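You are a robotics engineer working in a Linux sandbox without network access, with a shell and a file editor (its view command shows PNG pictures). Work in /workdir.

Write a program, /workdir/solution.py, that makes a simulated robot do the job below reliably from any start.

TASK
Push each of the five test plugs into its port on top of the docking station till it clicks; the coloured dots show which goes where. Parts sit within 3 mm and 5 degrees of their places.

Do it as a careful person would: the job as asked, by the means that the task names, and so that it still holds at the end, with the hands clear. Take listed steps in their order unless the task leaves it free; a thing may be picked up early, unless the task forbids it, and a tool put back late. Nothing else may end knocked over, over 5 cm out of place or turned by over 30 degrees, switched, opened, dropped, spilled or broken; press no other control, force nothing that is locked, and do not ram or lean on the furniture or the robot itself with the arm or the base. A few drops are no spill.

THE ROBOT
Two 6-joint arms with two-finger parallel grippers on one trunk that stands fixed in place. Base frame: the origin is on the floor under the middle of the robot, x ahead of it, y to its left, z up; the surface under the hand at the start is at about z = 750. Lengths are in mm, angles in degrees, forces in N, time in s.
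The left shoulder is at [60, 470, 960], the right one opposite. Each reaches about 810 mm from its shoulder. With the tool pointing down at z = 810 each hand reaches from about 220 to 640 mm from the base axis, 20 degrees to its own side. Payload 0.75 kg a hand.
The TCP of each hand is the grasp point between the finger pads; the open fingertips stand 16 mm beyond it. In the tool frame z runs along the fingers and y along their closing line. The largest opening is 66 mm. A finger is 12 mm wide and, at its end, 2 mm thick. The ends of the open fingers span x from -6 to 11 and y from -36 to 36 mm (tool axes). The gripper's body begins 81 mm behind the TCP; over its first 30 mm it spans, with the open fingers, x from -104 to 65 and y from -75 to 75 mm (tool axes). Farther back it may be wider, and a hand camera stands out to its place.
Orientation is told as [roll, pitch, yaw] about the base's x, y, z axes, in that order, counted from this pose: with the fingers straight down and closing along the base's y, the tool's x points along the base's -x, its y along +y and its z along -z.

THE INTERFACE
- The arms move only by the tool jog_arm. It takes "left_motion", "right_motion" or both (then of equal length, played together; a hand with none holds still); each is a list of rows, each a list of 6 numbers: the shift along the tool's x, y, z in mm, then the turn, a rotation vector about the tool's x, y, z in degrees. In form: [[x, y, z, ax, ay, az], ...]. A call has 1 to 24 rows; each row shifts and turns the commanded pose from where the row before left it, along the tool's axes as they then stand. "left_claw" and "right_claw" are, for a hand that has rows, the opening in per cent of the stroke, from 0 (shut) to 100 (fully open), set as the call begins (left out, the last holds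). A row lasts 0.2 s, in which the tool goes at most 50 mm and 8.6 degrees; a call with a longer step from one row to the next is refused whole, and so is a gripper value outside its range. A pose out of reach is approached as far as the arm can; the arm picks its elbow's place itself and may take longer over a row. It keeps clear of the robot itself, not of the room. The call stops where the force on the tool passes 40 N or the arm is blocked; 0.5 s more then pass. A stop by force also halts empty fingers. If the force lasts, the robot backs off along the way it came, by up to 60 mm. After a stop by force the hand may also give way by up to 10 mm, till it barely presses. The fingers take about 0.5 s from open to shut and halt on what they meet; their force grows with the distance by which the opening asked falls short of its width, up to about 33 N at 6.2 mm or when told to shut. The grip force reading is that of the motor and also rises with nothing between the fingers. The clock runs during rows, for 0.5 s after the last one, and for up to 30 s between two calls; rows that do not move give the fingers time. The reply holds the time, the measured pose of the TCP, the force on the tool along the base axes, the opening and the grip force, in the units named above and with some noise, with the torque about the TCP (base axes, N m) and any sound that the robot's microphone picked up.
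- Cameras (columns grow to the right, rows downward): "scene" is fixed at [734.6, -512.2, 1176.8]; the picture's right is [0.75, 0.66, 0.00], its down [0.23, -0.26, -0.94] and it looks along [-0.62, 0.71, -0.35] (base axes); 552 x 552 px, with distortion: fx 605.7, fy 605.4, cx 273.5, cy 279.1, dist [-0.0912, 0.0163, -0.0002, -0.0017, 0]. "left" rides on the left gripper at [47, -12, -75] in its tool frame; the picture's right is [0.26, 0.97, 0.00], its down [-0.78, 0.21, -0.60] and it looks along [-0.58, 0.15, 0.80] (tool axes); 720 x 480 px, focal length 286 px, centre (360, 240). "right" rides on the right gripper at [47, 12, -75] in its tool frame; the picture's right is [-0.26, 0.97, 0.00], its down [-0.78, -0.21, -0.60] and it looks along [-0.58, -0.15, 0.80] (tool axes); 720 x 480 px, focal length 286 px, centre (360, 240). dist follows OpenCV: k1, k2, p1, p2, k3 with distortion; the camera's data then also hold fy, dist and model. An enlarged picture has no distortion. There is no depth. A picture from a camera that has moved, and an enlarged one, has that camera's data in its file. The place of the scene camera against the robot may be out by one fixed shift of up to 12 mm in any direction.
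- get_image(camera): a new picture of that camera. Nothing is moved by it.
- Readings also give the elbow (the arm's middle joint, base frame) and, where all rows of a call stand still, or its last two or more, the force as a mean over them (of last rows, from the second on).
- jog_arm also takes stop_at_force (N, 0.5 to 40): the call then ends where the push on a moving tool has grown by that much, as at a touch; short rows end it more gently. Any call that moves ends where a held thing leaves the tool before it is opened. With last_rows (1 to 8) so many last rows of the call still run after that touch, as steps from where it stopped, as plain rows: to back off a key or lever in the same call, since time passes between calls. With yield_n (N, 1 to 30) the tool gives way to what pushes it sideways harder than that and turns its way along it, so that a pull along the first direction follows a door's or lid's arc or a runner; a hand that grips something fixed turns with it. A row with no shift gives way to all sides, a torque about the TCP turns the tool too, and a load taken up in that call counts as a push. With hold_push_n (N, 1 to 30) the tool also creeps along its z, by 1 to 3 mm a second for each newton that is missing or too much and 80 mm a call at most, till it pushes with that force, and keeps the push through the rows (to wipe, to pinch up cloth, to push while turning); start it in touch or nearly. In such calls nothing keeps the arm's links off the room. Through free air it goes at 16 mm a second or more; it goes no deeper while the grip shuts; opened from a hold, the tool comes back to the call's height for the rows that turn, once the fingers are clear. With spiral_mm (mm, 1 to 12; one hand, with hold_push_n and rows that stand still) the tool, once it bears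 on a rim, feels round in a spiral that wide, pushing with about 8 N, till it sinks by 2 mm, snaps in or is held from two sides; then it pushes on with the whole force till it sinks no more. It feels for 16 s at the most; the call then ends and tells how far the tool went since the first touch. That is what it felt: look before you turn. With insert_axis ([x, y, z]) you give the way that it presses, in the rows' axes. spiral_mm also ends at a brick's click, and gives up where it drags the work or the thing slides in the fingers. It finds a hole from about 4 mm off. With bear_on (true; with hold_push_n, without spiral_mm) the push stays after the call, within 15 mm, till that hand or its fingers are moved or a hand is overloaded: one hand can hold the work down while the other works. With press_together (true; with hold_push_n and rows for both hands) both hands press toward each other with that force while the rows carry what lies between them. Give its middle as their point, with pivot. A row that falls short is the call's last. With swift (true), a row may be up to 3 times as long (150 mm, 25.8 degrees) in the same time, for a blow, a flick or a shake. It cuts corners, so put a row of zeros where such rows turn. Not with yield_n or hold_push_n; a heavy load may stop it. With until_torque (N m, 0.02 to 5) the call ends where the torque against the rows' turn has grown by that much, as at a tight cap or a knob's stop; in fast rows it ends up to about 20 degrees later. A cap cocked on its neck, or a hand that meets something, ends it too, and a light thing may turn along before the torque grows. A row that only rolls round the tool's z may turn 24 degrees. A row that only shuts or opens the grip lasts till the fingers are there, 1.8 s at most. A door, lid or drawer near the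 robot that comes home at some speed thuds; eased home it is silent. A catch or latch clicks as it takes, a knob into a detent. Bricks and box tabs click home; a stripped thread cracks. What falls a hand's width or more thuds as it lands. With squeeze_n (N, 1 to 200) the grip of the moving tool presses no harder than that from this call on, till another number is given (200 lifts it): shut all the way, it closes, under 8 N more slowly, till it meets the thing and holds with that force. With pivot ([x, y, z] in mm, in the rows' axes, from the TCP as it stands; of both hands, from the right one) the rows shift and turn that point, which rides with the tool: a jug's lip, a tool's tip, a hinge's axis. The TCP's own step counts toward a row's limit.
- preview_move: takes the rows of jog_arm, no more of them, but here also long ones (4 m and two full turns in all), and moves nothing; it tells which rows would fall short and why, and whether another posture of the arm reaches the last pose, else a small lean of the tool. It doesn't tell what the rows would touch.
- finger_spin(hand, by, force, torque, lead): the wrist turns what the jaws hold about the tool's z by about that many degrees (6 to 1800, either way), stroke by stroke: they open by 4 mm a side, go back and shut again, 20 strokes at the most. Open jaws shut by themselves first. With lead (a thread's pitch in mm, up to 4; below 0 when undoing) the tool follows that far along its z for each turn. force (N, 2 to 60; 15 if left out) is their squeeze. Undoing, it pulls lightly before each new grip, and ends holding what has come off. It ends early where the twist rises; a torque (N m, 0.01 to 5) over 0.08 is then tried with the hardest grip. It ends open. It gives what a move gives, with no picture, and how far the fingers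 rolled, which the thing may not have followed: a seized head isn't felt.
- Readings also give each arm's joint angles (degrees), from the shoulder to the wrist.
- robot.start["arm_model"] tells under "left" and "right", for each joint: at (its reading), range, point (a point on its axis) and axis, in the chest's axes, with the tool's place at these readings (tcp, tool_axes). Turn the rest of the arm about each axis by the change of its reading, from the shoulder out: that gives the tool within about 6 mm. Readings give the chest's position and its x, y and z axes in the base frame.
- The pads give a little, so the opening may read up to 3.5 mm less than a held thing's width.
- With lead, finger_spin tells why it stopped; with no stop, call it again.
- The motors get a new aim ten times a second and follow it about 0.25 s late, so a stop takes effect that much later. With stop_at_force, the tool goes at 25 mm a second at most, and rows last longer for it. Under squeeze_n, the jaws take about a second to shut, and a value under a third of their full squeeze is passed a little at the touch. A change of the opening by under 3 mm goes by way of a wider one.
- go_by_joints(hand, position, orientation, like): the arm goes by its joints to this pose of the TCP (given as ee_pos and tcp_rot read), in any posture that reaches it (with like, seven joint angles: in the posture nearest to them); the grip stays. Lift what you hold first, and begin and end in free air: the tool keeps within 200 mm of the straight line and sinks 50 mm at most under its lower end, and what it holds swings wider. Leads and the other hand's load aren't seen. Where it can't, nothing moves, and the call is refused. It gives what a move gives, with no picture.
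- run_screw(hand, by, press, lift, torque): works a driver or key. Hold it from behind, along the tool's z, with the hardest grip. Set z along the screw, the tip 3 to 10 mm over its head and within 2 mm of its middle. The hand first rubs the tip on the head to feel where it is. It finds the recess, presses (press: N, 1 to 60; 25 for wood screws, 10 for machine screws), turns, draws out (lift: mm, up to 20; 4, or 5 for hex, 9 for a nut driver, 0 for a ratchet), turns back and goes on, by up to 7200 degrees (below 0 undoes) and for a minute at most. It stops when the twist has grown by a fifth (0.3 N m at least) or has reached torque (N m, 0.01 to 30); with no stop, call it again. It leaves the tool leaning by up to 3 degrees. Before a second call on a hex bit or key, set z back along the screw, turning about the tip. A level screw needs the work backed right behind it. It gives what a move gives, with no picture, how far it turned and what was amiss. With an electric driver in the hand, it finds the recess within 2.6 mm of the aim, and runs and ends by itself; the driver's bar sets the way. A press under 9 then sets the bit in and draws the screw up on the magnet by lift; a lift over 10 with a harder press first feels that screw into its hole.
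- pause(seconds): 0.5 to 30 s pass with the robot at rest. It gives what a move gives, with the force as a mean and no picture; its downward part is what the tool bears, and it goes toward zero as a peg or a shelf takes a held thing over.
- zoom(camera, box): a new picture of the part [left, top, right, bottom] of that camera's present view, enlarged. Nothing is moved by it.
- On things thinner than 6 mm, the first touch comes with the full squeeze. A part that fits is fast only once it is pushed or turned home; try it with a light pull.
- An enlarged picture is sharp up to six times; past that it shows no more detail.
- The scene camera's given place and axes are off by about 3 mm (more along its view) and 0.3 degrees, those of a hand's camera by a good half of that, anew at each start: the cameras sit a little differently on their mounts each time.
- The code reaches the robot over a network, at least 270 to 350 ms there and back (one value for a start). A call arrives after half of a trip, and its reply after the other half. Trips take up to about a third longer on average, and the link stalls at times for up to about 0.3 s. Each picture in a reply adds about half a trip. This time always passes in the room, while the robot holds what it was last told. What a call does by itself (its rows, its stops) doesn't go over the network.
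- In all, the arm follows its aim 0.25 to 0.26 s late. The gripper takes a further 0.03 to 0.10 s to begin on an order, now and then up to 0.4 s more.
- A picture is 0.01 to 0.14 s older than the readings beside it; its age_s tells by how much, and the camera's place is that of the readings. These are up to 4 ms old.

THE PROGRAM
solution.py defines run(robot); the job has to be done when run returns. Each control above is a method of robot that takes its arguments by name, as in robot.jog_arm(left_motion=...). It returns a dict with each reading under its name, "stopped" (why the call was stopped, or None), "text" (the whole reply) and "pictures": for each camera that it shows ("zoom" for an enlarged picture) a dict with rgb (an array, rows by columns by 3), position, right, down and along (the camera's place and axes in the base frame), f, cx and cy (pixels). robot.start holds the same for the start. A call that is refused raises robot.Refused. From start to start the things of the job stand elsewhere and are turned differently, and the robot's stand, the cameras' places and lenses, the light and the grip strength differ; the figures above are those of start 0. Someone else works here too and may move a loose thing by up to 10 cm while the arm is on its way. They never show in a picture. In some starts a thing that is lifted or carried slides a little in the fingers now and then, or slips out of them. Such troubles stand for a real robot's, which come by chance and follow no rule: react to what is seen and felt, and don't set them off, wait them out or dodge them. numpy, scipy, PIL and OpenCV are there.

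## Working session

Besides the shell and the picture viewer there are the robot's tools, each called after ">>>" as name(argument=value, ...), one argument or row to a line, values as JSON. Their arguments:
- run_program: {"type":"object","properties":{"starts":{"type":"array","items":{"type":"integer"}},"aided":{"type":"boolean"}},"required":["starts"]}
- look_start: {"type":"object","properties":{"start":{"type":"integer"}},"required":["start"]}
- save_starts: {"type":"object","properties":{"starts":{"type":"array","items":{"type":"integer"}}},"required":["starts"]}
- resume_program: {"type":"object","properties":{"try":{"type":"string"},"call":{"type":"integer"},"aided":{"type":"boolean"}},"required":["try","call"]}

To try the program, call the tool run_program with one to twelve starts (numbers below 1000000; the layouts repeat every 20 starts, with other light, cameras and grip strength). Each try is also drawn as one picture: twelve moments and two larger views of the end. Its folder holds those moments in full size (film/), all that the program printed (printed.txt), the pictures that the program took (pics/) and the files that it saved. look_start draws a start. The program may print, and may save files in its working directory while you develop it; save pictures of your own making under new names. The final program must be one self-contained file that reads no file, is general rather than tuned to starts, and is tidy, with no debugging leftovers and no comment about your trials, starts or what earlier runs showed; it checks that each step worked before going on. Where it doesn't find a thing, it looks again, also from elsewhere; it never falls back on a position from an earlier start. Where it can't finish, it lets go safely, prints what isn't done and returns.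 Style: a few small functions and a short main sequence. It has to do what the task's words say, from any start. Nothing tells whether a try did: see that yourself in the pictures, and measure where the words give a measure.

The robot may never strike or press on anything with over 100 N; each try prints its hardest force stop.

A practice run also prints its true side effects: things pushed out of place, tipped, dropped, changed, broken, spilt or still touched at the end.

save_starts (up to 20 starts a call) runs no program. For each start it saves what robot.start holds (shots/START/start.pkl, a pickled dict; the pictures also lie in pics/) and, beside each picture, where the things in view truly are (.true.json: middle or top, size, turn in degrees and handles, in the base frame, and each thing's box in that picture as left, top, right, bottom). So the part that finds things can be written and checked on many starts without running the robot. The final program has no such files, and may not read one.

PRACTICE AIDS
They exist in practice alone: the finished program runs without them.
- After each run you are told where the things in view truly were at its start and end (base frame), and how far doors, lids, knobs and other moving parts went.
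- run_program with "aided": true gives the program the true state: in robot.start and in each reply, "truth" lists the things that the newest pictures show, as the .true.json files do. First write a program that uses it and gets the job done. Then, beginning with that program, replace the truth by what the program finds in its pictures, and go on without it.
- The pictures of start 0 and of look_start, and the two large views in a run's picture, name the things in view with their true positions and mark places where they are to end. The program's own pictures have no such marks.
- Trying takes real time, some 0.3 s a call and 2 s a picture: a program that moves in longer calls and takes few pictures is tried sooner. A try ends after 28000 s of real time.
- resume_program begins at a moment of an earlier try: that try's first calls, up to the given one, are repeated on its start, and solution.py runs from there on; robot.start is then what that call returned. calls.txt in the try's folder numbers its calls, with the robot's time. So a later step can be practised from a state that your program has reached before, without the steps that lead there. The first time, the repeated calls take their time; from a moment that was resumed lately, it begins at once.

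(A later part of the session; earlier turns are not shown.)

```bash
cd /workdir; cat src/p3_arm.py src/p4_plan.py
```

```text
# ---------------------------------------------------------------- the arms

JOINTS = [0, 1, 3, 4, 5, 6]
STIFFNESS = np.array([3800, 3800, 4400, 2600, 2600, 1500])  # N mm per degree
STROKE, MAX_STRETCH, TRAVEL_Z = 66.0, 599.0, 930.0
# The outline of an open finger as its camera sees it, in the tool's axes with y counted from the pad.
FINGER_EDGES = [((10.3, -0.3, 15.4), (-0.7, -0.25, 15.5)), ((-0.7, -0.25, 15.5), (-11.5, 2.8, -14.0)),
                ((8.8, 2.8, 15.7), (14.3, 17.3, -14.0))]


def shell(low, high, pitch):
    """Points on the faces of a box."""
    axes = [np.linspace(a, b, int((b - a) / pitch) + 2) for a, b in zip(low, high)]
    grid = np.stack(np.meshgrid(*axes), -1).reshape(-1, 3)
    return np.unique(grid[((grid == low) | (grid == high)).any(1)], axis=0)


def finger_slice(z):
    back, front, thick = (np.interp(-z, [-16, 0, 14, 40, 55, 80], values) for values in (
        [-1, -6.5, -11.5, -21, -27, -20], [10.5, 12.5, 15, 23, 30, 20], [2.8, 10.5, 17, 26, 27, 27]))
    return shell([back, (16 - z) / 10, z], [front, thick, z], 7 if z > -25 else 13)


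FINGER = np.vstack([finger_slice(z) for z in (16, 12, 8, 4, 0, -6, -12, -20, -28, -36, -44, -52, -60, -70, -80)])
BODY_PARTS = [([-35, -77, -112], [35, 77, -80], 16), ([35, -22, -95], [68, 22, -68], 12),
              ([-114, -32, -152], [-58, 32, -103], 17), ([-38, -35, -240], [38, 35, -112], 26)]
BODY = np.vstack([shell(*part) for part in BODY_PARTS])


def finger(side, opening):
    return (FINGER + [0, opening / 2, 0]) * [1, side, 1]


def finger_tips(tool, opening):
    return [apply(tool, finger(side, opening)[FINGER[:, 2] > -45]) for side in (1, -1)]


def body_boxes(tool):
    return [box(low, high, tool) for low, high, _ in BODY_PARTS]


def finger_edges(view, tool, width, reach):
    points, normals = [], []
    for side, ends in itertools.product((1, -1), FINGER_EDGES):
        a, b, inside = apply(tool, (np.array([*ends, (2, 4, 0)]) + [0, width / 2, 0]) * [1, side, 1])
        n = unit(np.cross(a - view.eye, b - view.eye))
        points += list(a + (b - a) * np.linspace(0.12, 0.88, 14)[:, None])
        normals += [n * np.sign((a - inside) @ n)] * 14
    dark = np.clip((0.4 - view.hsv[..., 1]) / 0.15, 0, 1) * np.clip((0.5 - view.hsv[..., 2]) / 0.15, 0, 1)
    return contrast_edges(view, np.array(points), np.array(normals), reach, dark)


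def play(q):
    """How far the motors' aims are from the joints at rest: the middle of that range, and its half width.
    Both grow with the load on the shoulder."""
    load = np.sin(np.radians(q[1]))
    return np.array([0, -1.6 * load, 0, 0, 0, 0]), np.array([0.16, 0.88 + 0.58 * load, 0.33, 0.13, 0.16, 0.13])


class Chain:
    """The kinematics of one arm: three joints that place the wrist and three that turn it."""

    def __init__(self, model, chest):
        self.axes = unit(np.array(model["axis"])[JOINTS]) @ chest[:3, :3].T
        self.points = apply(chest, np.array(model["point"])[JOINTS])
        tool_axes = Rotation.from_matrix(np.array(model["tool_axes"]).T).as_matrix()
        self.tool = chest @ frame(tool_axes, model["tcp"])
        self.limits = np.array(model["range"])[JOINTS]
        self.axes, self.points, self.tool = self.links(-np.array(model["at"])[JOINTS])
        self.shoulder, elbow, wrist = self.points[[1, 2, 4]]
        self.upper, self.fore = norm(elbow - self.shoulder), norm(wrist - elbow)
        self.wrist = apply(inv(self.tool), wrist)
        self.zero = self.arm_angles(self.links([0, 0, 90, 0, 0, 0])[1][4]) + [0, 0, 90]
        roll, pitch = self.axes[3:5]
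        self.basis = Rotation.from_matrix(np.c_[roll, pitch, np.cross(roll, pitch)]).as_matrix()

    def links(self, q):
        T, axes, points = np.eye(4), [], []
        for axis, point, R in zip(self.axes, self.points, turn(self.axes * np.array(q)[:, None])):
            axes.append(T[:3, :3] @ axis)
            points.append(apply(T, point))
            T = T @ frame(R, point - R @ point)
        return np.array(axes), np.array(points), T @ self.tool

    def forward(self, q):
        return self.links(q)[2]

    def stretch(self, pose):
        """How far the wrist is from the shoulder."""
        return norm(apply(pose, self.wrist) - self.shoulder)

    def arm_angles(self, wrist):
        d, a, b = wrist - self.shoulder, self.upper, self.fore
        r = norm(d)
        lift, bend = np.arccos(np.clip([(a * a + r * r - b * b) / (2 * a * r),
                                        (a * a + b * b - r * r) / (2 * a * b)], -1, 1))
        return np.degrees([np.arctan2(d[1], d[0]), np.arcsin(d[2] / r) + lift, bend])

    def inverse(self, pose):
        q = (self.arm_angles(apply(pose, self.wrist)) - self.zero) * [self.axes[0, 2], -1, -1]
        R = turn(self.axes[:3] * q[:, None])
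        rest = (R[0] @ R[1] @ R[2]).T @ pose[:3, :3] @ self.tool[:3, :3].T
        return np.r_[q, Rotation.from_matrix(self.basis.T @ rest @ self.basis).as_euler("XYX", degrees=True)]


class Hand:
    """One arm with its gripper and camera. Its poses are the calibrated ones."""

    def __init__(self, robot, name):
        start = robot.start
        self.robot, self.name = robot, name
        self.side = 1 if name == "left" else -1
        self.chain = Chain(start["arm_model"][name], frame(np.array(start["chest axes"]).T, start["chest position"]))
        self.mount = self.stated_mount = inv(self.read_pose(start)) @ camera_pose(start["pictures"][name])
        self.errors = np.zeros(9)           # of the six joint readings and of the camera's place
        self.q = self.chain.inverse(self.read_pose(start))
        self.aim = self.q + play(self.q)[0]  # the joint angles that the motors strive for
        self.clicked = False
        self.width = start[name + "_width"]
        self.held = None                    # the pose in the tool's frame of the plug that it holds
        self.source = None                  # the tool's pose when it took that plug

    def read_pose(self, reply):
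        R = Rotation.from_euler("xyz", reply[self.name + "_tcp_rot"], degrees=True).as_matrix()
        return frame(R @ DOWN, reply[self.name + "_ee_pos"])

    @property
    def pose(self):
        return self.chain.forward(self.q + self.errors[:6])

    def camera(self, q, errors):
        return self.chain.forward(q + errors[:6]) @ shift(*errors[6:]) @ self.mount

    def joints_for(self, pose):
        return self.chain.inverse(pose) - self.errors[:6]

    def look(self, at=None, span=None):
        """A picture; if a point is given, enlarged to show `span` mm around it."""
        if at is None:
            picture = self.robot.get_image(camera=self.name)["pictures"][self.name]
        else:
            picture = self.robot.zoom(camera=self.name, box=self.zoom_box(at, span))["pictures"]["zoom"]
        self.q = self.chain.inverse(camera_pose(picture) @ inv(self.stated_mount))
        view = View(picture, self.camera(self.q, self.errors))
        view.picture = picture  #D
        return view

    def find_fingers(self):
        """Corrects the camera's place on the hand from where it sees the open fingers."""
        view = self.look(apply(self.pose, [0, 0, 5]), 90)
        keep(self, view)  #D
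        tool, count, _ = fit_pose(lambda T, reach: finger_edges(view, T, self.width, reach), self.pose,
                                  (0.15, 0.15, 0.15, 1.7, 1.3, 1.9), (3, 2, 1.5, 1, 0.7, 0.5), 0.5, axes=self.pose)
        trace('fingers', self.name, count, gap(inv(tool) @ view.pose, self.mount))  #D
        if count >= 40:
            self.mount = inv(tool) @ view.pose

    def zoom_box(self, point, span):
        whole = self.robot.start["pictures"][self.name]
        size = np.array(np.shape(whole["rgb"])[1::-1])
        c = apply(inv(self.camera(self.q, self.errors)), point)
        half = size / 2 * np.clip(span * whole["f"] / max(c[2], 1.0) / size[1], 1 / 6, 0.9)
        middle = np.clip(c[:2] / max(c[2], 1.0) * whole["f"] + [whole["cx"], whole["cy"]], half, size - half)
        return [int(round(x)) for x in np.r_[middle - half, middle + half]]

    def jog(self, rows, **options):
        """Tells why the call was stopped, if it was."""
        reply = self.robot.jog_arm(**{self.name + "_motion": rows}, **options)
        self.q, self.width = self.chain.inverse(self.read_pose(reply)), reply[self.name + "_width"]
        self.clicked |= bool(re.search("heard:.*(snap|click)", reply["text"]))
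        if reply["stopped"]:
            self.aim = self.q
        note(self, reply, len(rows), options)  #D
        return reply["stopped"]

    def steer(self, aims):
        """Takes the motors' aim through these joint angles, in a row each if that is allowed."""
        poses = [self.chain.forward(self.aim)]
        for self.aim in aims:
            poses += between(poses[-1], self.chain.forward(self.aim), 45, 8)
        rows = [np.r_[step[:3, 3], rotvec(step)].tolist() for step in inv(poses[:-1]) @ poses[1:]]
        for first in range(0, len(rows), 24):
            stopped = self.jog(rows[first:first + 24])
            if stopped:
                raise Failed(stopped)

    def follow(self, path):
        """Runs through joint angles, aiming ahead by what friction and sag hold back."""
        sag, friction = play(self.q)
        aims, last, turned, pull = [], self.q, self.q, np.clip((self.aim - sag - self.q) / friction, -1, 1)
        for q in path:
            moving = abs(q - last) > 0.04
            turned = np.where(moving & ((q - last) * pull < 0), last, turned)
            pull, last = np.where(moving, np.sign(q - last), pull), np.where(moving, q, last)
            sag, friction = play(q)
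            aims.append(q + sag + pull * friction)
        if aims:
            self.steer(aims)
            trace('      follow', self.name, 'xyz', gap(self.chain.forward(self.q), self.chain.forward(path[-1]))[3:], 'stretch', self.chain.stretch(self.pose))  #D
        sliding = (self.q - turned) * pull > 0.3
        self.aim = self.q + sag + np.where(sliding, pull * friction, np.clip(self.aim - sag - self.q, -friction, friction))

    def line(self, goal, pace=8.0):
        """Moves straight, `pace` mm a row."""
        self.follow([self.joints_for(pose) for pose in between(self.pose, goal, pace, 3)])

    def raised(self, pose, height):
        """The pose lifted to the height, and drawn in where the arm is too short for that."""
        pose = shift(z=max(height - pose[2, 3], 0)) @ pose
        inward = unit((self.chain.shoulder - pose[:3, 3]) * [1, 1, 0])
        return shift(*inward * max(self.chain.stretch(pose) - MAX_STRETCH, 0) * 1.1) @ pose

    def column(self, pose):
        """Joint angles from the pose up to the height of travel."""
        return [self.joints_for(self.raised(pose, z)) for z in np.arange(pose[2, 3], TRAVEL_Z + 5, 14)]

    def rise(self):
        self.follow(self.column(self.pose)[1:])

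    def swing(self, goal):
        """Goes to a far pose over the top of everything, gently at both ends."""
        self.rise()
        way = self.joints_for(self.raised(goal, TRAVEL_Z)) - self.q
        count = int((abs(way) / [2.0, 2.4, 3, 4, 4, 4.4]).max()) + 2
        ease = (1 - np.cos(np.pi * np.arange(1, count + 1) / count)) / 2
        poses = [self.chain.forward(self.q + self.errors[:6] + way * t) for t in ease]
        self.follow([self.joints_for(self.raised(pose, TRAVEL_Z - 10) if pose[2, 3] < TRAVEL_Z - 10 else pose) for pose in poses])
        self.follow(self.column(goal)[::-1])

    def settle(self, goal, point, across, along=3.0):
        """Moves to the goal, and corrects until this point of the tool is there: within so many mm
        across the vertical and along it."""
        for _ in range(5):
            self.line(goal, pace=5)
            miss = apply(goal, point) - apply(self.pose, point)
            trace('   miss', miss, gap(goal, self.pose)[:3])  #D
            if norm(miss[:2]) < across and abs(miss[2]) < along and norm(gap(goal, self.pose)[:3]) < 1.5:
                return

    def descend(self, goal, point, way):
        """Comes down this way to the goal in one go, so that no joint has to turn back when it goes on. Does so again
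        with a corrected aim until this point of the tool is on its way."""
        aim = goal
        for _ in range(5):
            self.line(shift(*way * 9) @ aim, pace=5)
            self.line(aim, pace=3)
            miss = apply(goal, point) - apply(self.pose, point)
            trace('   miss', miss - way * miss[2], miss[2], gap(goal, self.pose)[:3])  #D
            if norm(miss - way * miss[2]) < 0.7 and abs(miss[2]) < 2:
                return
            aim = shift(*0.8 * miss) @ aim

    def grip(self, opening, wait=3):
        self.jog([[0.0] * 6] * wait, **{self.name + "_claw": float(np.clip(100 * opening / STROKE, 0, 100))})

    def give(self, point):
        """How far the motors' aim must lead the joints for each N that this point of the tool pushes down with,
        and the point's levers about the joints."""
        axes, points, tool = self.chain.links(self.q + self.errors[:6])
        levers = np.cross(axes, apply(tool, point) - points)
        return -levers[:, 2] / STIFFNESS, levers

    def way_down(self, point):
        """The slope, for each mm of height, along which to come down so that this point slips little as the arm gives."""
        angles, levers = self.give(point)
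        way = angles @ levers * [0.5, 0.5, 1]
        return way / way[2]

    def pushing(self, q, point, force):
        """The motors' aim with which this point of the tool pushes straight down."""
        (sag, friction), angles = play(q), self.give(point)[0]
        return q + sag + force * angles + friction * np.clip(angles * 100, -1, 1)

    def ease_off(self):
        self.steer(np.linspace(self.aim, self.q + play(self.q)[0], 4)[1:])

    def feel(self, point, spiral):
        """Creeps down and feels round for a hole with this point of the tool."""
        axis = -unit(self.way_down(point)) @ self.pose[:3, :3]
        if not self.jog([[0.0] * 6] * 2, hold_push_n=10, spiral_mm=spiral, insert_axis=axis.tolist()):
            self.aim = self.pushing(self.q, point, 9)
            self.ease_off()

    def push(self, goal, point, force):
        """Pushes straight down at this point of the tool, which it keeps as near the goal as it can; then eases off."""
        aim = self.pushing(self.joints_for(goal), point, force)
        self.steer([*np.linspace(self.aim, aim, 9)[1:], aim])
        trace('   pushed', force, gap(self.pose, goal))  #D
        self.ease_off()


def calibrate(hands, sightings, dock):
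    """Fits the hands' errors and the dock's place to all sightings of the dock; returns the dock and the misfit."""
    def unpack(x):
        return {hand: x[9 * i:9 * i + 9] for i, hand in enumerate(hands)}, nudged(dock, np.r_[0, 0, x[-4:]])

    def misfit(x):
        errors, place = unpack(x)
        seen = [weight @ gap(hand.camera(q, errors[hand]) @ in_camera, place) for hand, q, in_camera, weight in sightings]
        usual = [e / [1.5, 1.2, 2, 3, 2.5, 3.5, 0.4, 0.4, 0.4] for e in errors.values()]
        return np.concatenate(seen + usual + [[(place[2, 3] - TABLE_Z - DOCK_HEIGHT) / 1.0]])

    start = np.concatenate([hand.errors for hand in hands] + [np.zeros(4)])
    fit = least_squares(misfit, start, loss="soft_l1", f_scale=2.5)
    errors, dock = unpack(fit.x)
    for hand in hands:
        hand.errors = errors[hand]
    trace('calibrated', [h.errors for h in hands], dock[:3, 3], rotvec(dock), 'cost', fit.cost, len(sightings))  #D
    return dock, fit.cost


def sighting(hand, view, pose, info):
    """What calibrate needs of one fit of the dock, allowing for the arm's unmodelled play."""
    spread = inv(info) + np.diag(np.square([0.2, 0.2, 0.2, 0.7, 0.7, 0.7]))
    return hand, hand.q, inv(view.pose) @ pose, np.linalg.cholesky(inv(spread)).T


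# ---------------------------------------------------------------- planning

PLATFORM = box([-418, -700, 240], [182, 700, 840])
TABLE = box([-1500, -2000, 0], [2500, 2000, TABLE_Z])
HOVER = 30.0
PAD = np.array([3.5, 0.0, 7.0])
ALL_LEANS = -130, -110, -100, -90, -70, -45, 0, 20, 45, 70, 90, 100, 110, 120, 130
# `grasp` is the tool's pose in the plug's frame; `target` is the plug's pose at the end.
Plan = namedtuple("Plan", "cost hand grasp opening target", defaults=[None] * 4)
NO_PLAN = Plan(np.inf)


def easiest(plans):
    return min(plans, key=lambda plan: plan.cost, default=NO_PLAN)


def room(tool, opening, boxes):
    """The clearance of the fingers from everything but the table, and that of the gripper's body."""
    fingers = np.vstack([finger(side, opening) for side in (1, -1)])
    return distances(apply(tool, fingers), boxes).min(), distances(apply(tool, BODY), boxes + [TABLE]).min()


def plug_boxes(name, pose):
    (w, t, length), (tip_w, tip_t, tip) = KINDS[name].body, KINDS[name].tip
    return [box([-w / 2, -t / 2, 0], [w / 2, t / 2, length], pose), box([-tip_w / 2, -tip_t / 2, -tip], [tip_w / 2, tip_t / 2, 0], pose)]


def dock_boxes(dock):
    return [box([-15, -125, -86], [15, 125, 0], dock), box([-45, -85, -86], [45, 85, -82], dock),
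            box([-21, -76, -86], [21, 76, -50], dock)]


def rack_boxes(rack):
    return [box([-100, -26, 0], [100, 26, 6], rack), box([-97, -12, 0], [97, 12, RACK_HEIGHT], rack)]


def port_pose(dock, name):
    """Where the plug is when it is home."""
    return dock @ shift(y=KINDS[name].port_y) @ spin(z=90)


def strain(hand, tool, opening, boxes):
    """How awkward it is to work at this pose of the tool; infinite if it cannot be done."""
    stretch = max(hand.chain.stretch(tool), hand.chain.stretch(shift(z=HOVER) @ tool) - 2)
    if stretch > MAX_STRETCH:
        return np.inf
    q = hand.joints_for(tool)
    margin = min(*(q - hand.chain.limits[:, 0] - 9), *(hand.chain.limits[:, 1] - q - 7), q[4] - 14, 115 - abs(q[3]))
    if margin < 0:
        return np.inf
    fingers, body = room(tool, opening, boxes)
    if fingers < 0.5 or body < 4 or (stretch > 585 and min(room(hand.raised(tool, tool[2, 3] + 70), opening, boxes)) < 3):
        return np.inf
    cramped = max(7 - fingers, 0) ** 2 / 5 + max(25 - body, 0) ** 2 / 60 + 3 * max(8 - body, 0)
    return cramped + (max(stretch - 570, 0) / 12) ** 2 + max(14 - margin, 0) / 4


def headroom(name, pose, grasp, width):
    """How far the fingertips are above the plug's underside."""
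    ends = apply(pose @ grasp, [[x, y, 16] for x in (-1, 10.5) for y in (-width / 2 - 3, width / 2 + 3)])
    return ends[:, 2].min() - underside(name, pose)


def off_table(name, pose, grasp, width):
    """The grasp of a plug at this pose, drawn back until the fingertips clear the table."""
    return inv(pose) @ shift(z=max(0.8 - headroom(name, pose, grasp, width), 0)) @ pose @ grasp


def from_above(tool):
    return abs(tool[2, 1]) < 0.4 and tool[2, 2] < -0.5


def squared(name, grasp):
    """What becomes of a grasp as the pads turn the plug flat and centre it; and the width held."""
    (w, t, length), tip = KINDS[name].body, KINDS[name].tip[2]
    line, pad = grasp[:3, 1], apply(grasp, PAD)
    k = abs(line).argmax()
    normal = unit(line * [1, 1, 0]) if name == "white" and k < 2 else np.eye(3)[k] * np.sign(line[k])
    pad -= normal * ((pad - UP * (length - tip) / 2) @ normal)
    R = turn(np.degrees(np.arccos(min(line @ normal, 1))) * unit(np.cross(line, normal))) @ grasp[:3, :3]
    return frame(R, pad) @ shift(*-PAD), (w, t, length + tip)[k]


def grasps(name, pose, leans, skews=((0, 0),), holds=(10,)):
    """Grasps with the opening that they need. The tool leans from the plug's axis about its closing line,
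    towards its camera if the lean is positive; it may be skewed across and about that axis; it holds the plug
    so far from its back."""
    for side, lean, (across, about), hold in itertools.product((0, 90, 180, 270), leans, skews, holds):
        grasp = shift(z=KINDS[name].body[2] - hold) @ spin(z=side + about) @ spin(x=across) @ spin(y=-lean) @ frame(DOWN) @ shift(*-PAD)
        square, width = squared(name, grasp)
        if from_above(pose @ grasp):
            width += 0.35 * abs(across) * (across != 90) + 0.15 * abs(about)
            yield off_table(name, pose, square if across == 90 else grasp, width), width


def flimsiness(name, grasp):
    """Counts against grasps that are askew, hold little of the plug, or hold it by its ends."""
    square, width = squared(name, grasp)
    askew = norm(gap(grasp, square)[:3])
    return askew / 8 + (6 if width > KINDS[name].body[2] else (norm(apply(square, PAD)[:2]) / 4) ** 2)


def steady_poses(name):
    """The ways in which the plug can be left on the table."""
    (w, t, length), tip = KINDS[name].body, KINDS[name].tip[2]
    flat = [shift(z=t / 2) @ spin(x=a) for a in (90, -90)] + [shift(z=w / 2) @ spin(y=a) for a in (90, -90)]
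    rests = [rest @ shift(z=(tip - length) / 2) for rest in flat] + [shift(z=tip)] * (name == "green")
    return [shift(z=TABLE_Z) @ rest for rest in rests]


class Planner:
    """Finds the easiest next move for one plug: into its port, or to a spot from where that can be done."""

    def __init__(self, hands, name, dock, boxes, spots, failed):
        """`failed`: the poses of the tool in which taking the plug has not worked."""
        self.hands, self.name, self.dock, self.boxes, self.spots, self.failed = hands, name, dock, boxes, spots, failed
        self.ports, self.onward = {}, {}

    def takes(self, pose, choices, spares=((20, 0), (13, 0), (8, 0))):
        """`spares`: by how much the fingers open wider than they must, and how far off the middle they come down."""
        for (grasp, width), hand in itertools.product(choices, self.hands):
            plan = easiest(Plan(strain(hand, pose @ grasp @ shift(y=off), width + spare, self.boxes) + (20 - spare + 2 * abs(off)) / 4,
                                hand, grasp @ shift(y=off), width + spare) for spare, off in spares)
            if plan.cost < np.inf:
                yield plan._replace(cost=plan.cost + 4 * sum(norm(gap(pose @ grasp, tool)[:3]) < 25 for tool in self.failed))

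    def into_port(self, plan):
        key = plan.hand, tuple(plan.grasp.round(1).ravel())
        if key not in self.ports:
            lean = np.degrees(np.arctan2(-plan.grasp[2, 0], -plan.grasp[2, 2]))
            extra = ((lean - 18) / 22) ** 2 + flimsiness(self.name, plan.grasp) if -25 < lean < 68 else np.inf
            opening = squared(self.name, plan.grasp)[1] + 10
            targets = [port_pose(self.dock, self.name) @ spin(z=a) for a in range(0, 360, 15 if self.name == "white" else 180)]
            self.ports[key] = easiest(Plan(extra + strain(plan.hand, T @ plan.grasp, opening, self.boxes), target=T) for T in targets)
        return plan._replace(cost=plan.cost + self.ports[key].cost, target=self.ports[key].target)

    def direct(self, pose, leans=(-10, 0, 10, 20, 30, 38, 45, 50, 55), **options):
        return easiest(map(self.into_port, self.takes(pose, grasps(self.name, pose, leans), **options)))

    def aside(self, plan, best=NO_PLAN):
        """The plan completed with where to set the plug down, unless `best` is as good."""
        square, width = squared(self.name, plan.grasp)
        for i, rest in enumerate(steady_poses(self.name)):
            held = off_table(self.name, rest, square, width)
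            grasp = plan.grasp @ inv(square) @ held
            base = plan.cost + flimsiness(self.name, grasp) + 3
            yaws = range(0, 360, 15 if lying(rest) else 45) if from_above(rest @ held) else ()
            for spot, yaw in itertools.product(self.spots, yaws):
                target, key = shift(*spot) @ spin(z=yaw) @ rest, (i, *spot, yaw)
                if base + self.onward.get(key, 0) < best.cost - 0.3:
                    cost = base + strain(plan.hand, target @ held, width + 14, self.boxes)
                    if cost < best.cost and key not in self.onward:
                        self.onward[key] = self.direct(target, (50,) if lying(rest) else (20,), spares=((20, 0),)).cost
                    if cost + self.onward.get(key, 0) < best.cost:
                        best = plan._replace(cost=cost + self.onward[key], grasp=grasp, target=target)
        return best

    def relay(self, pose):
        best, skews = NO_PLAN, [(90, 0), *itertools.product((0, 25, -25), (0, 12, -12, 22, -22))]
        plain = self.takes(pose, grasps(self.name, pose, ALL_LEANS))
        tricky = self.takes(pose, grasps(self.name, pose, ALL_LEANS, skews, (10, 20)), ((20, 0), (9, 0), (20, 8), (20, -8)))
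        for plans in (plain, tricky) if lying(pose) else (plain,):
            for plan in sorted(plans, key=lambda plan: plan.cost + flimsiness(self.name, plan.grasp))[:12]:
                best = self.aside(plan, best)
            if best.cost < 16:
                break
        return best

    def plan(self, pose):
        plan = self.direct(pose)
        return plan if plan.cost < 12 else easiest([plan, self.relay(pose)])

    def difficulty(self, pose):
        """A quick estimate of what it costs to get the plug home."""
        direct = self.direct(pose, (-10, 10, 30, 45, 55), spares=((20, 0), (11, 0))).cost
        if direct < 12:
            return direct
        take = easiest(self.takes(pose, grasps(self.name, pose, ALL_LEANS, holds=(10, 20)), ((14, 0),))).cost
        slanted = itertools.product(self.hands, grasps(self.name, shift(z=TRAVEL_Z), (50,)))
        port = easiest(self.into_port(Plan(0, hand, grasp)) for hand, (grasp, _) in slanted).cost
        return min(direct, 8 + min(take, 20) + min(port, 20))
```

```bash
cd /workdir; cat src/p5_cell.py
```

```text
# ---------------------------------------------------------------- the work place

# From where the table is searched: the hand, and its place from the dock.
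LOOKOUTS = [(0, -100, 230), (0, 50, 230), (1, 60, 30), (1, -100, 30), (0, 140, 150), (0, -100, 380), (0, 80, 380),
            (1, 140, -50), (1, -100, -80), (1, 0, 170), (0, -20, 90), (1, -10, -60)]
LIKELY, SURE = 0.62, 0.9


def bearing(vector):
    return np.degrees(np.arctan2(vector[1], vector[0]))


def viewpoint(hand, point, away, swivel=0.0, lean=0.0):
    """A pose from which the tool points at the point from `away` mm, leaning out as far as it must."""
    outward = spin(z=bearing(point - hand.chain.shoulder))
    for lean in np.arange(lean, 65, 5):
        pose = shift(*point) @ outward @ spin(y=-lean) @ spin(z=swivel) @ frame(DOWN) @ shift(z=-away)
        if hand.chain.stretch(pose) < 585:
            break
    return pose


def side_view(point, direction, away=230):
    """A pose from which the camera looks at the point in this direction, and only a little from above."""
    return shift(*point) @ spin(z=direction) @ spin(y=28) @ shift(x=-away) @ spin(y=-57) @ frame(DOWN)


def on_table(dock):
    """The dock's pose, made level and put at its known height."""
    return shift(*dock[:2, 3], TABLE_Z + DOCK_HEIGHT) @ spin(z=rotvec(dock)[2])


def level_grid(dock, xs, ys, z):
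    x, y = np.meshgrid(np.arange(*xs), np.arange(*ys))
    return apply(dock, np.stack([x, y, np.full(x.shape, z - dock[2, 3])], -1))


class Cell:
    """The two hands and what is known of the things on the table."""

    def __init__(self, robot):
        self.robot = robot
        self.hands = self.left, self.right = Hand(robot, "left"), Hand(robot, "right")
        self.dock = self.rack = None
        self.calibrated = False
        self.plugs = {}                     # their poses, as far as they are known
        self.seated, self.clicked = set(), set()
        self.failed = {name: [] for name in KINDS}
        self.spots = np.zeros((0, 3))       # places to set a plug down, ringed by points that must be table
        self.table = False                  # which of those points have been seen to be so

    @contextlib.contextmanager
    def attempt(self, what):
        """Reports a step that goes wrong, and carries on."""
        try:
            yield
        except (Failed, self.robot.Refused) as trouble:
            print(f"{what}: {trouble}.")
            trace('FAILED', what, trouble)  #D

    def solids(self, home=()):
        """The boxes that make up each known thing, as things are or as they will be with some more plugs home."""
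        solids = {name: plug_boxes(name, port_pose(self.dock, name) if name in {*home, *self.seated} else pose)
                  for name, pose in self.plugs.items()}
        for name, boxes, pose in ("dock", dock_boxes, self.dock), ("rack", rack_boxes, self.rack):
            if pose is not None:
                solids[name] = boxes(pose)
        return solids

    def obstacles(self, name, home=()):
        return [PLATFORM, *(part for other, boxes in self.solids(home).items() if other != name for part in boxes)]

    def screened(self, view):
        for name, boxes in self.solids().items():
            view.screen(name, map(corners, boxes))
        for hand in self.hands:
            view.screen(hand, finger_tips(hand.pose, hand.width))
        return view

    def look(self, hand, at=None, span=None):
        """A picture that knows what may be in its way."""
        view = self.screened(hand.look(at, span))
        _T.update(dock=self.dock, plugs=dict(self.plugs)); keep(hand, view)  #D
        return view

    def other(self, hand):
        return self.left if hand is self.right else self.right

    def park(self, hand):
        rest = shift(330, hand.side * 400, 1020) @ spin(z=-hand.side * 15) @ frame(DOWN)
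        if norm(gap(rest, hand.pose)) > 50:
            hand.swing(rest)

    def travel(self, hand, goal):
        self.park(self.other(hand))
        hand.swing(goal)

    def watch(self, hand, name, descent):
        """Brings the other hand to where it sees the plug at its port, across the line of sight of this hand,
        which is to come down by so much. Returns the hands that see it."""
        watcher, port = self.other(hand), port_pose(self.dock, name)
        tools = [hand.pose, shift(z=-descent) @ hand.pose]
        boxes = [part for tool in tools for part in body_boxes(tool)]
        hulls = [ConvexHull(part) for part in [*map(corners, boxes), *finger_tips(tools[1], hand.width)]]
        marks = apply(port, np.vstack([circle(8) * 6 + UP * z for z in (0, 5, 10, 15)]))
        shape, choices = np.vstack([BODY, finger(1, STROKE), finger(-1, STROKE)]), []
        for turned, away in itertools.product(range(-40, 41, 10), (220, 270)):
            direction = bearing(port[:3, 3] - watcher.chain.shoulder) + turned
            pose = side_view(port[:3, 3], direction, away)
            cost = strain(watcher, pose, STROKE, self.obstacles(name)) + abs(turned) / 20 + away / 100
            if abs(direction) < 72 and cost < np.inf and distances(apply(pose, shape), boxes).min() > 45:
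                across = abs(np.sin(np.radians(direction - bearing(-hand.pose[:3, 0]))))
                hidden = blocked(apply(pose, watcher.mount[:3, 3]), marks, hulls).mean()
                choices.append((cost - 20 * across * (1 - hidden), pose))
                trace('      watch', direction, away, cost, across, hidden)  #D
        if choices:
            if watcher.width < STROKE - 3:
                watcher.grip(STROKE, 1)
            watcher.swing(min(choices, key=lambda choice: choice[0])[1])
        return [hand, watcher] if choices else [hand]

    def spy_dock(self):
        """Finds roughly where the dock is."""
        for hand, y in (self.right, -120), (self.right, -250), (self.right, 0), (self.left, 150), (self.left, 0):
            self.travel(hand, viewpoint(hand, np.array([400, y, TABLE_Z + DOCK_HEIGHT]), 170, hand.side * 45))
            found = find_dock(self.look(hand), shift(400, -120, TABLE_Z + DOCK_HEIGHT), 400)
            if found:
                return on_table(found[0])
        raise Failed("the docking station was not found")

    def learn_dock(self):
        """Finds the dock and calibrates both arms by looking at it from several sides."""
        for hand in self.hands:
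            hand.find_fingers()
        self.dock, sightings, misfit = self.spy_dock(), [], 0.0
        for hand, (y, swivel, lean) in itertools.product((self.right, self.left), [(0, 50, 0), (30, 0, 30), (-20, 80, 20)]):
            point = apply(self.dock, [0, -y * hand.side + 25 * (hand is self.left), 0])
            self.travel(hand, viewpoint(hand, point, 105, hand.side * swivel, lean))
            tag('dock')  #D
            view = self.look(hand)
            found = find_dock(view, self.dock, 70)
            trace('dock', hand.name, found and gap(found[0], self.dock))  #D
            if found:
                sightings.append(sighting(hand, view, *found))
                self.dock, misfit = calibrate(self.hands, sightings, self.dock)
        self.spots = level_grid(self.dock, (-105, 150, 27), (-80, 400, 32), TABLE_Z).reshape(-1, 3)
        if len(sightings) < 5 or misfit > 40:
            raise Failed("the views of the docking station do not agree")
        self.calibrated = True

    def note(self, name, pose):
        """Records where the plug is and, if it stands in the rack, where that is."""
        self.plugs[name] = pose
        slotted = [n for n in RACK_SLOTS if n in self.plugs and not lying(self.plugs[n]) and self.plugs[n][2, 3] < TABLE_Z + 40]
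        if name in slotted:
            along = pose[:3, 0] * np.sign(pose[0, 0])
            if len(slotted) == 2:
                pair = (self.plugs["red"] - self.plugs["blue"])[:3, 3] / (RACK_SLOTS["red"] - RACK_SLOTS["blue"])
                along = pair if norm(pair - along) < 0.25 else along
            self.rack = shift(*pose[:3, 3]) @ spin(z=bearing(along)) @ shift(-RACK_SLOTS[name], 0, -RACK_HEIGHT)
            trace('rack', self.rack[:3, 3], rotvec(self.rack))  #D

    def scan(self, hand, x, y, on_dock, doubted=np.zeros(3)):
        """Looks down from above this place for the plugs whose places are not known. At the doubted point,
        only a sure sight counts."""
        self.travel(hand, shift(x, y, 1030) @ frame(DOWN))
        if hand.width < STROKE - 3:
            hand.grip(STROKE)
        tag('scan')  #D
        view = self.look(hand)
        rings = self.spots[:, None] + np.vstack([circle(20) * r for r in (12, 28, 45)])
        self.table |= wooden(view, rings.reshape(-1, 3)).reshape(rings.shape[:2])
        floors = [(TABLE_Z, (-170, 230, 2), (-170, 500, 2))] + [(self.dock[2, 3], (-40, 40, 2), (-150, 150, 2))] * on_dock
        for name, (floor, xs, ys) in itertools.product(KINDS, floors):
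            grid = level_grid(self.dock, xs, ys, floor + KINDS[name].body[1])
            for point in likely_places(self.screened(view), name, grid, floor) if name not in self.plugs else ():
                tag('far ' + name)  #D
                score, pose = find_plug(self.look(hand, point, 90), name, point, floor, 20)
                if score > (SURE if norm(point - doubted) < 16 else LIKELY):
                    self.note(name, pose)
                    tell(name)  #D
                    break

    def survey(self, least):
        """Looks over the table from at least so many places, and until all plugs are found."""
        for count, (i, x, y) in enumerate(LOOKOUTS):
            if count < least or len(self.plugs) < len(KINDS):
                self.scan(self.hands[i], *apply(self.dock, [x, y, 0])[:2], count >= least)

    def seek(self, name, near):
        """Forgets where a plug was and looks for it, beginning near this point. A poor sight of it at
        that very point counts only if it shows nowhere else."""
        hand = min(self.hands, key=lambda hand: norm(hand.chain.shoulder - near))
        places = [(self.hands[i], *apply(self.dock, [x, y, 0])[:2]) for i, x, y in LOOKOUTS]
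        places.sort(key=lambda place: norm(near[:2] - place[1:] - [50, 0]))
        places.insert(0, (hand, max(near[0] - 60, 260), near[1]))
        self.plugs.pop(name, None)
        for count, place in enumerate(places + places[:3]):
            if name not in self.plugs:
                self.scan(*place, True, near * (count < len(places)))

    def planner(self, name, home=()):
        boxes = self.obstacles(name, home)
        free = (np.mean(self.table, 1) > 0.93) & (distances(self.spots, boxes) > 31)
        return Planner(self.hands, name, self.dock, boxes, self.spots[free, :2], self.failed[name])

    def best_order(self):
        """The order in which the plugs that are left hinder each other least."""
        @functools.cache
        def difficulty(name, home):
            return self.planner(name, home).difficulty(self.plugs[name])

        orders = itertools.permutations(name for name in KINDS if name in self.plugs and name not in self.seated)
        return min(orders, key=lambda order: sum(difficulty(name, frozenset(order[:i])) for i, name in enumerate(order)))
```

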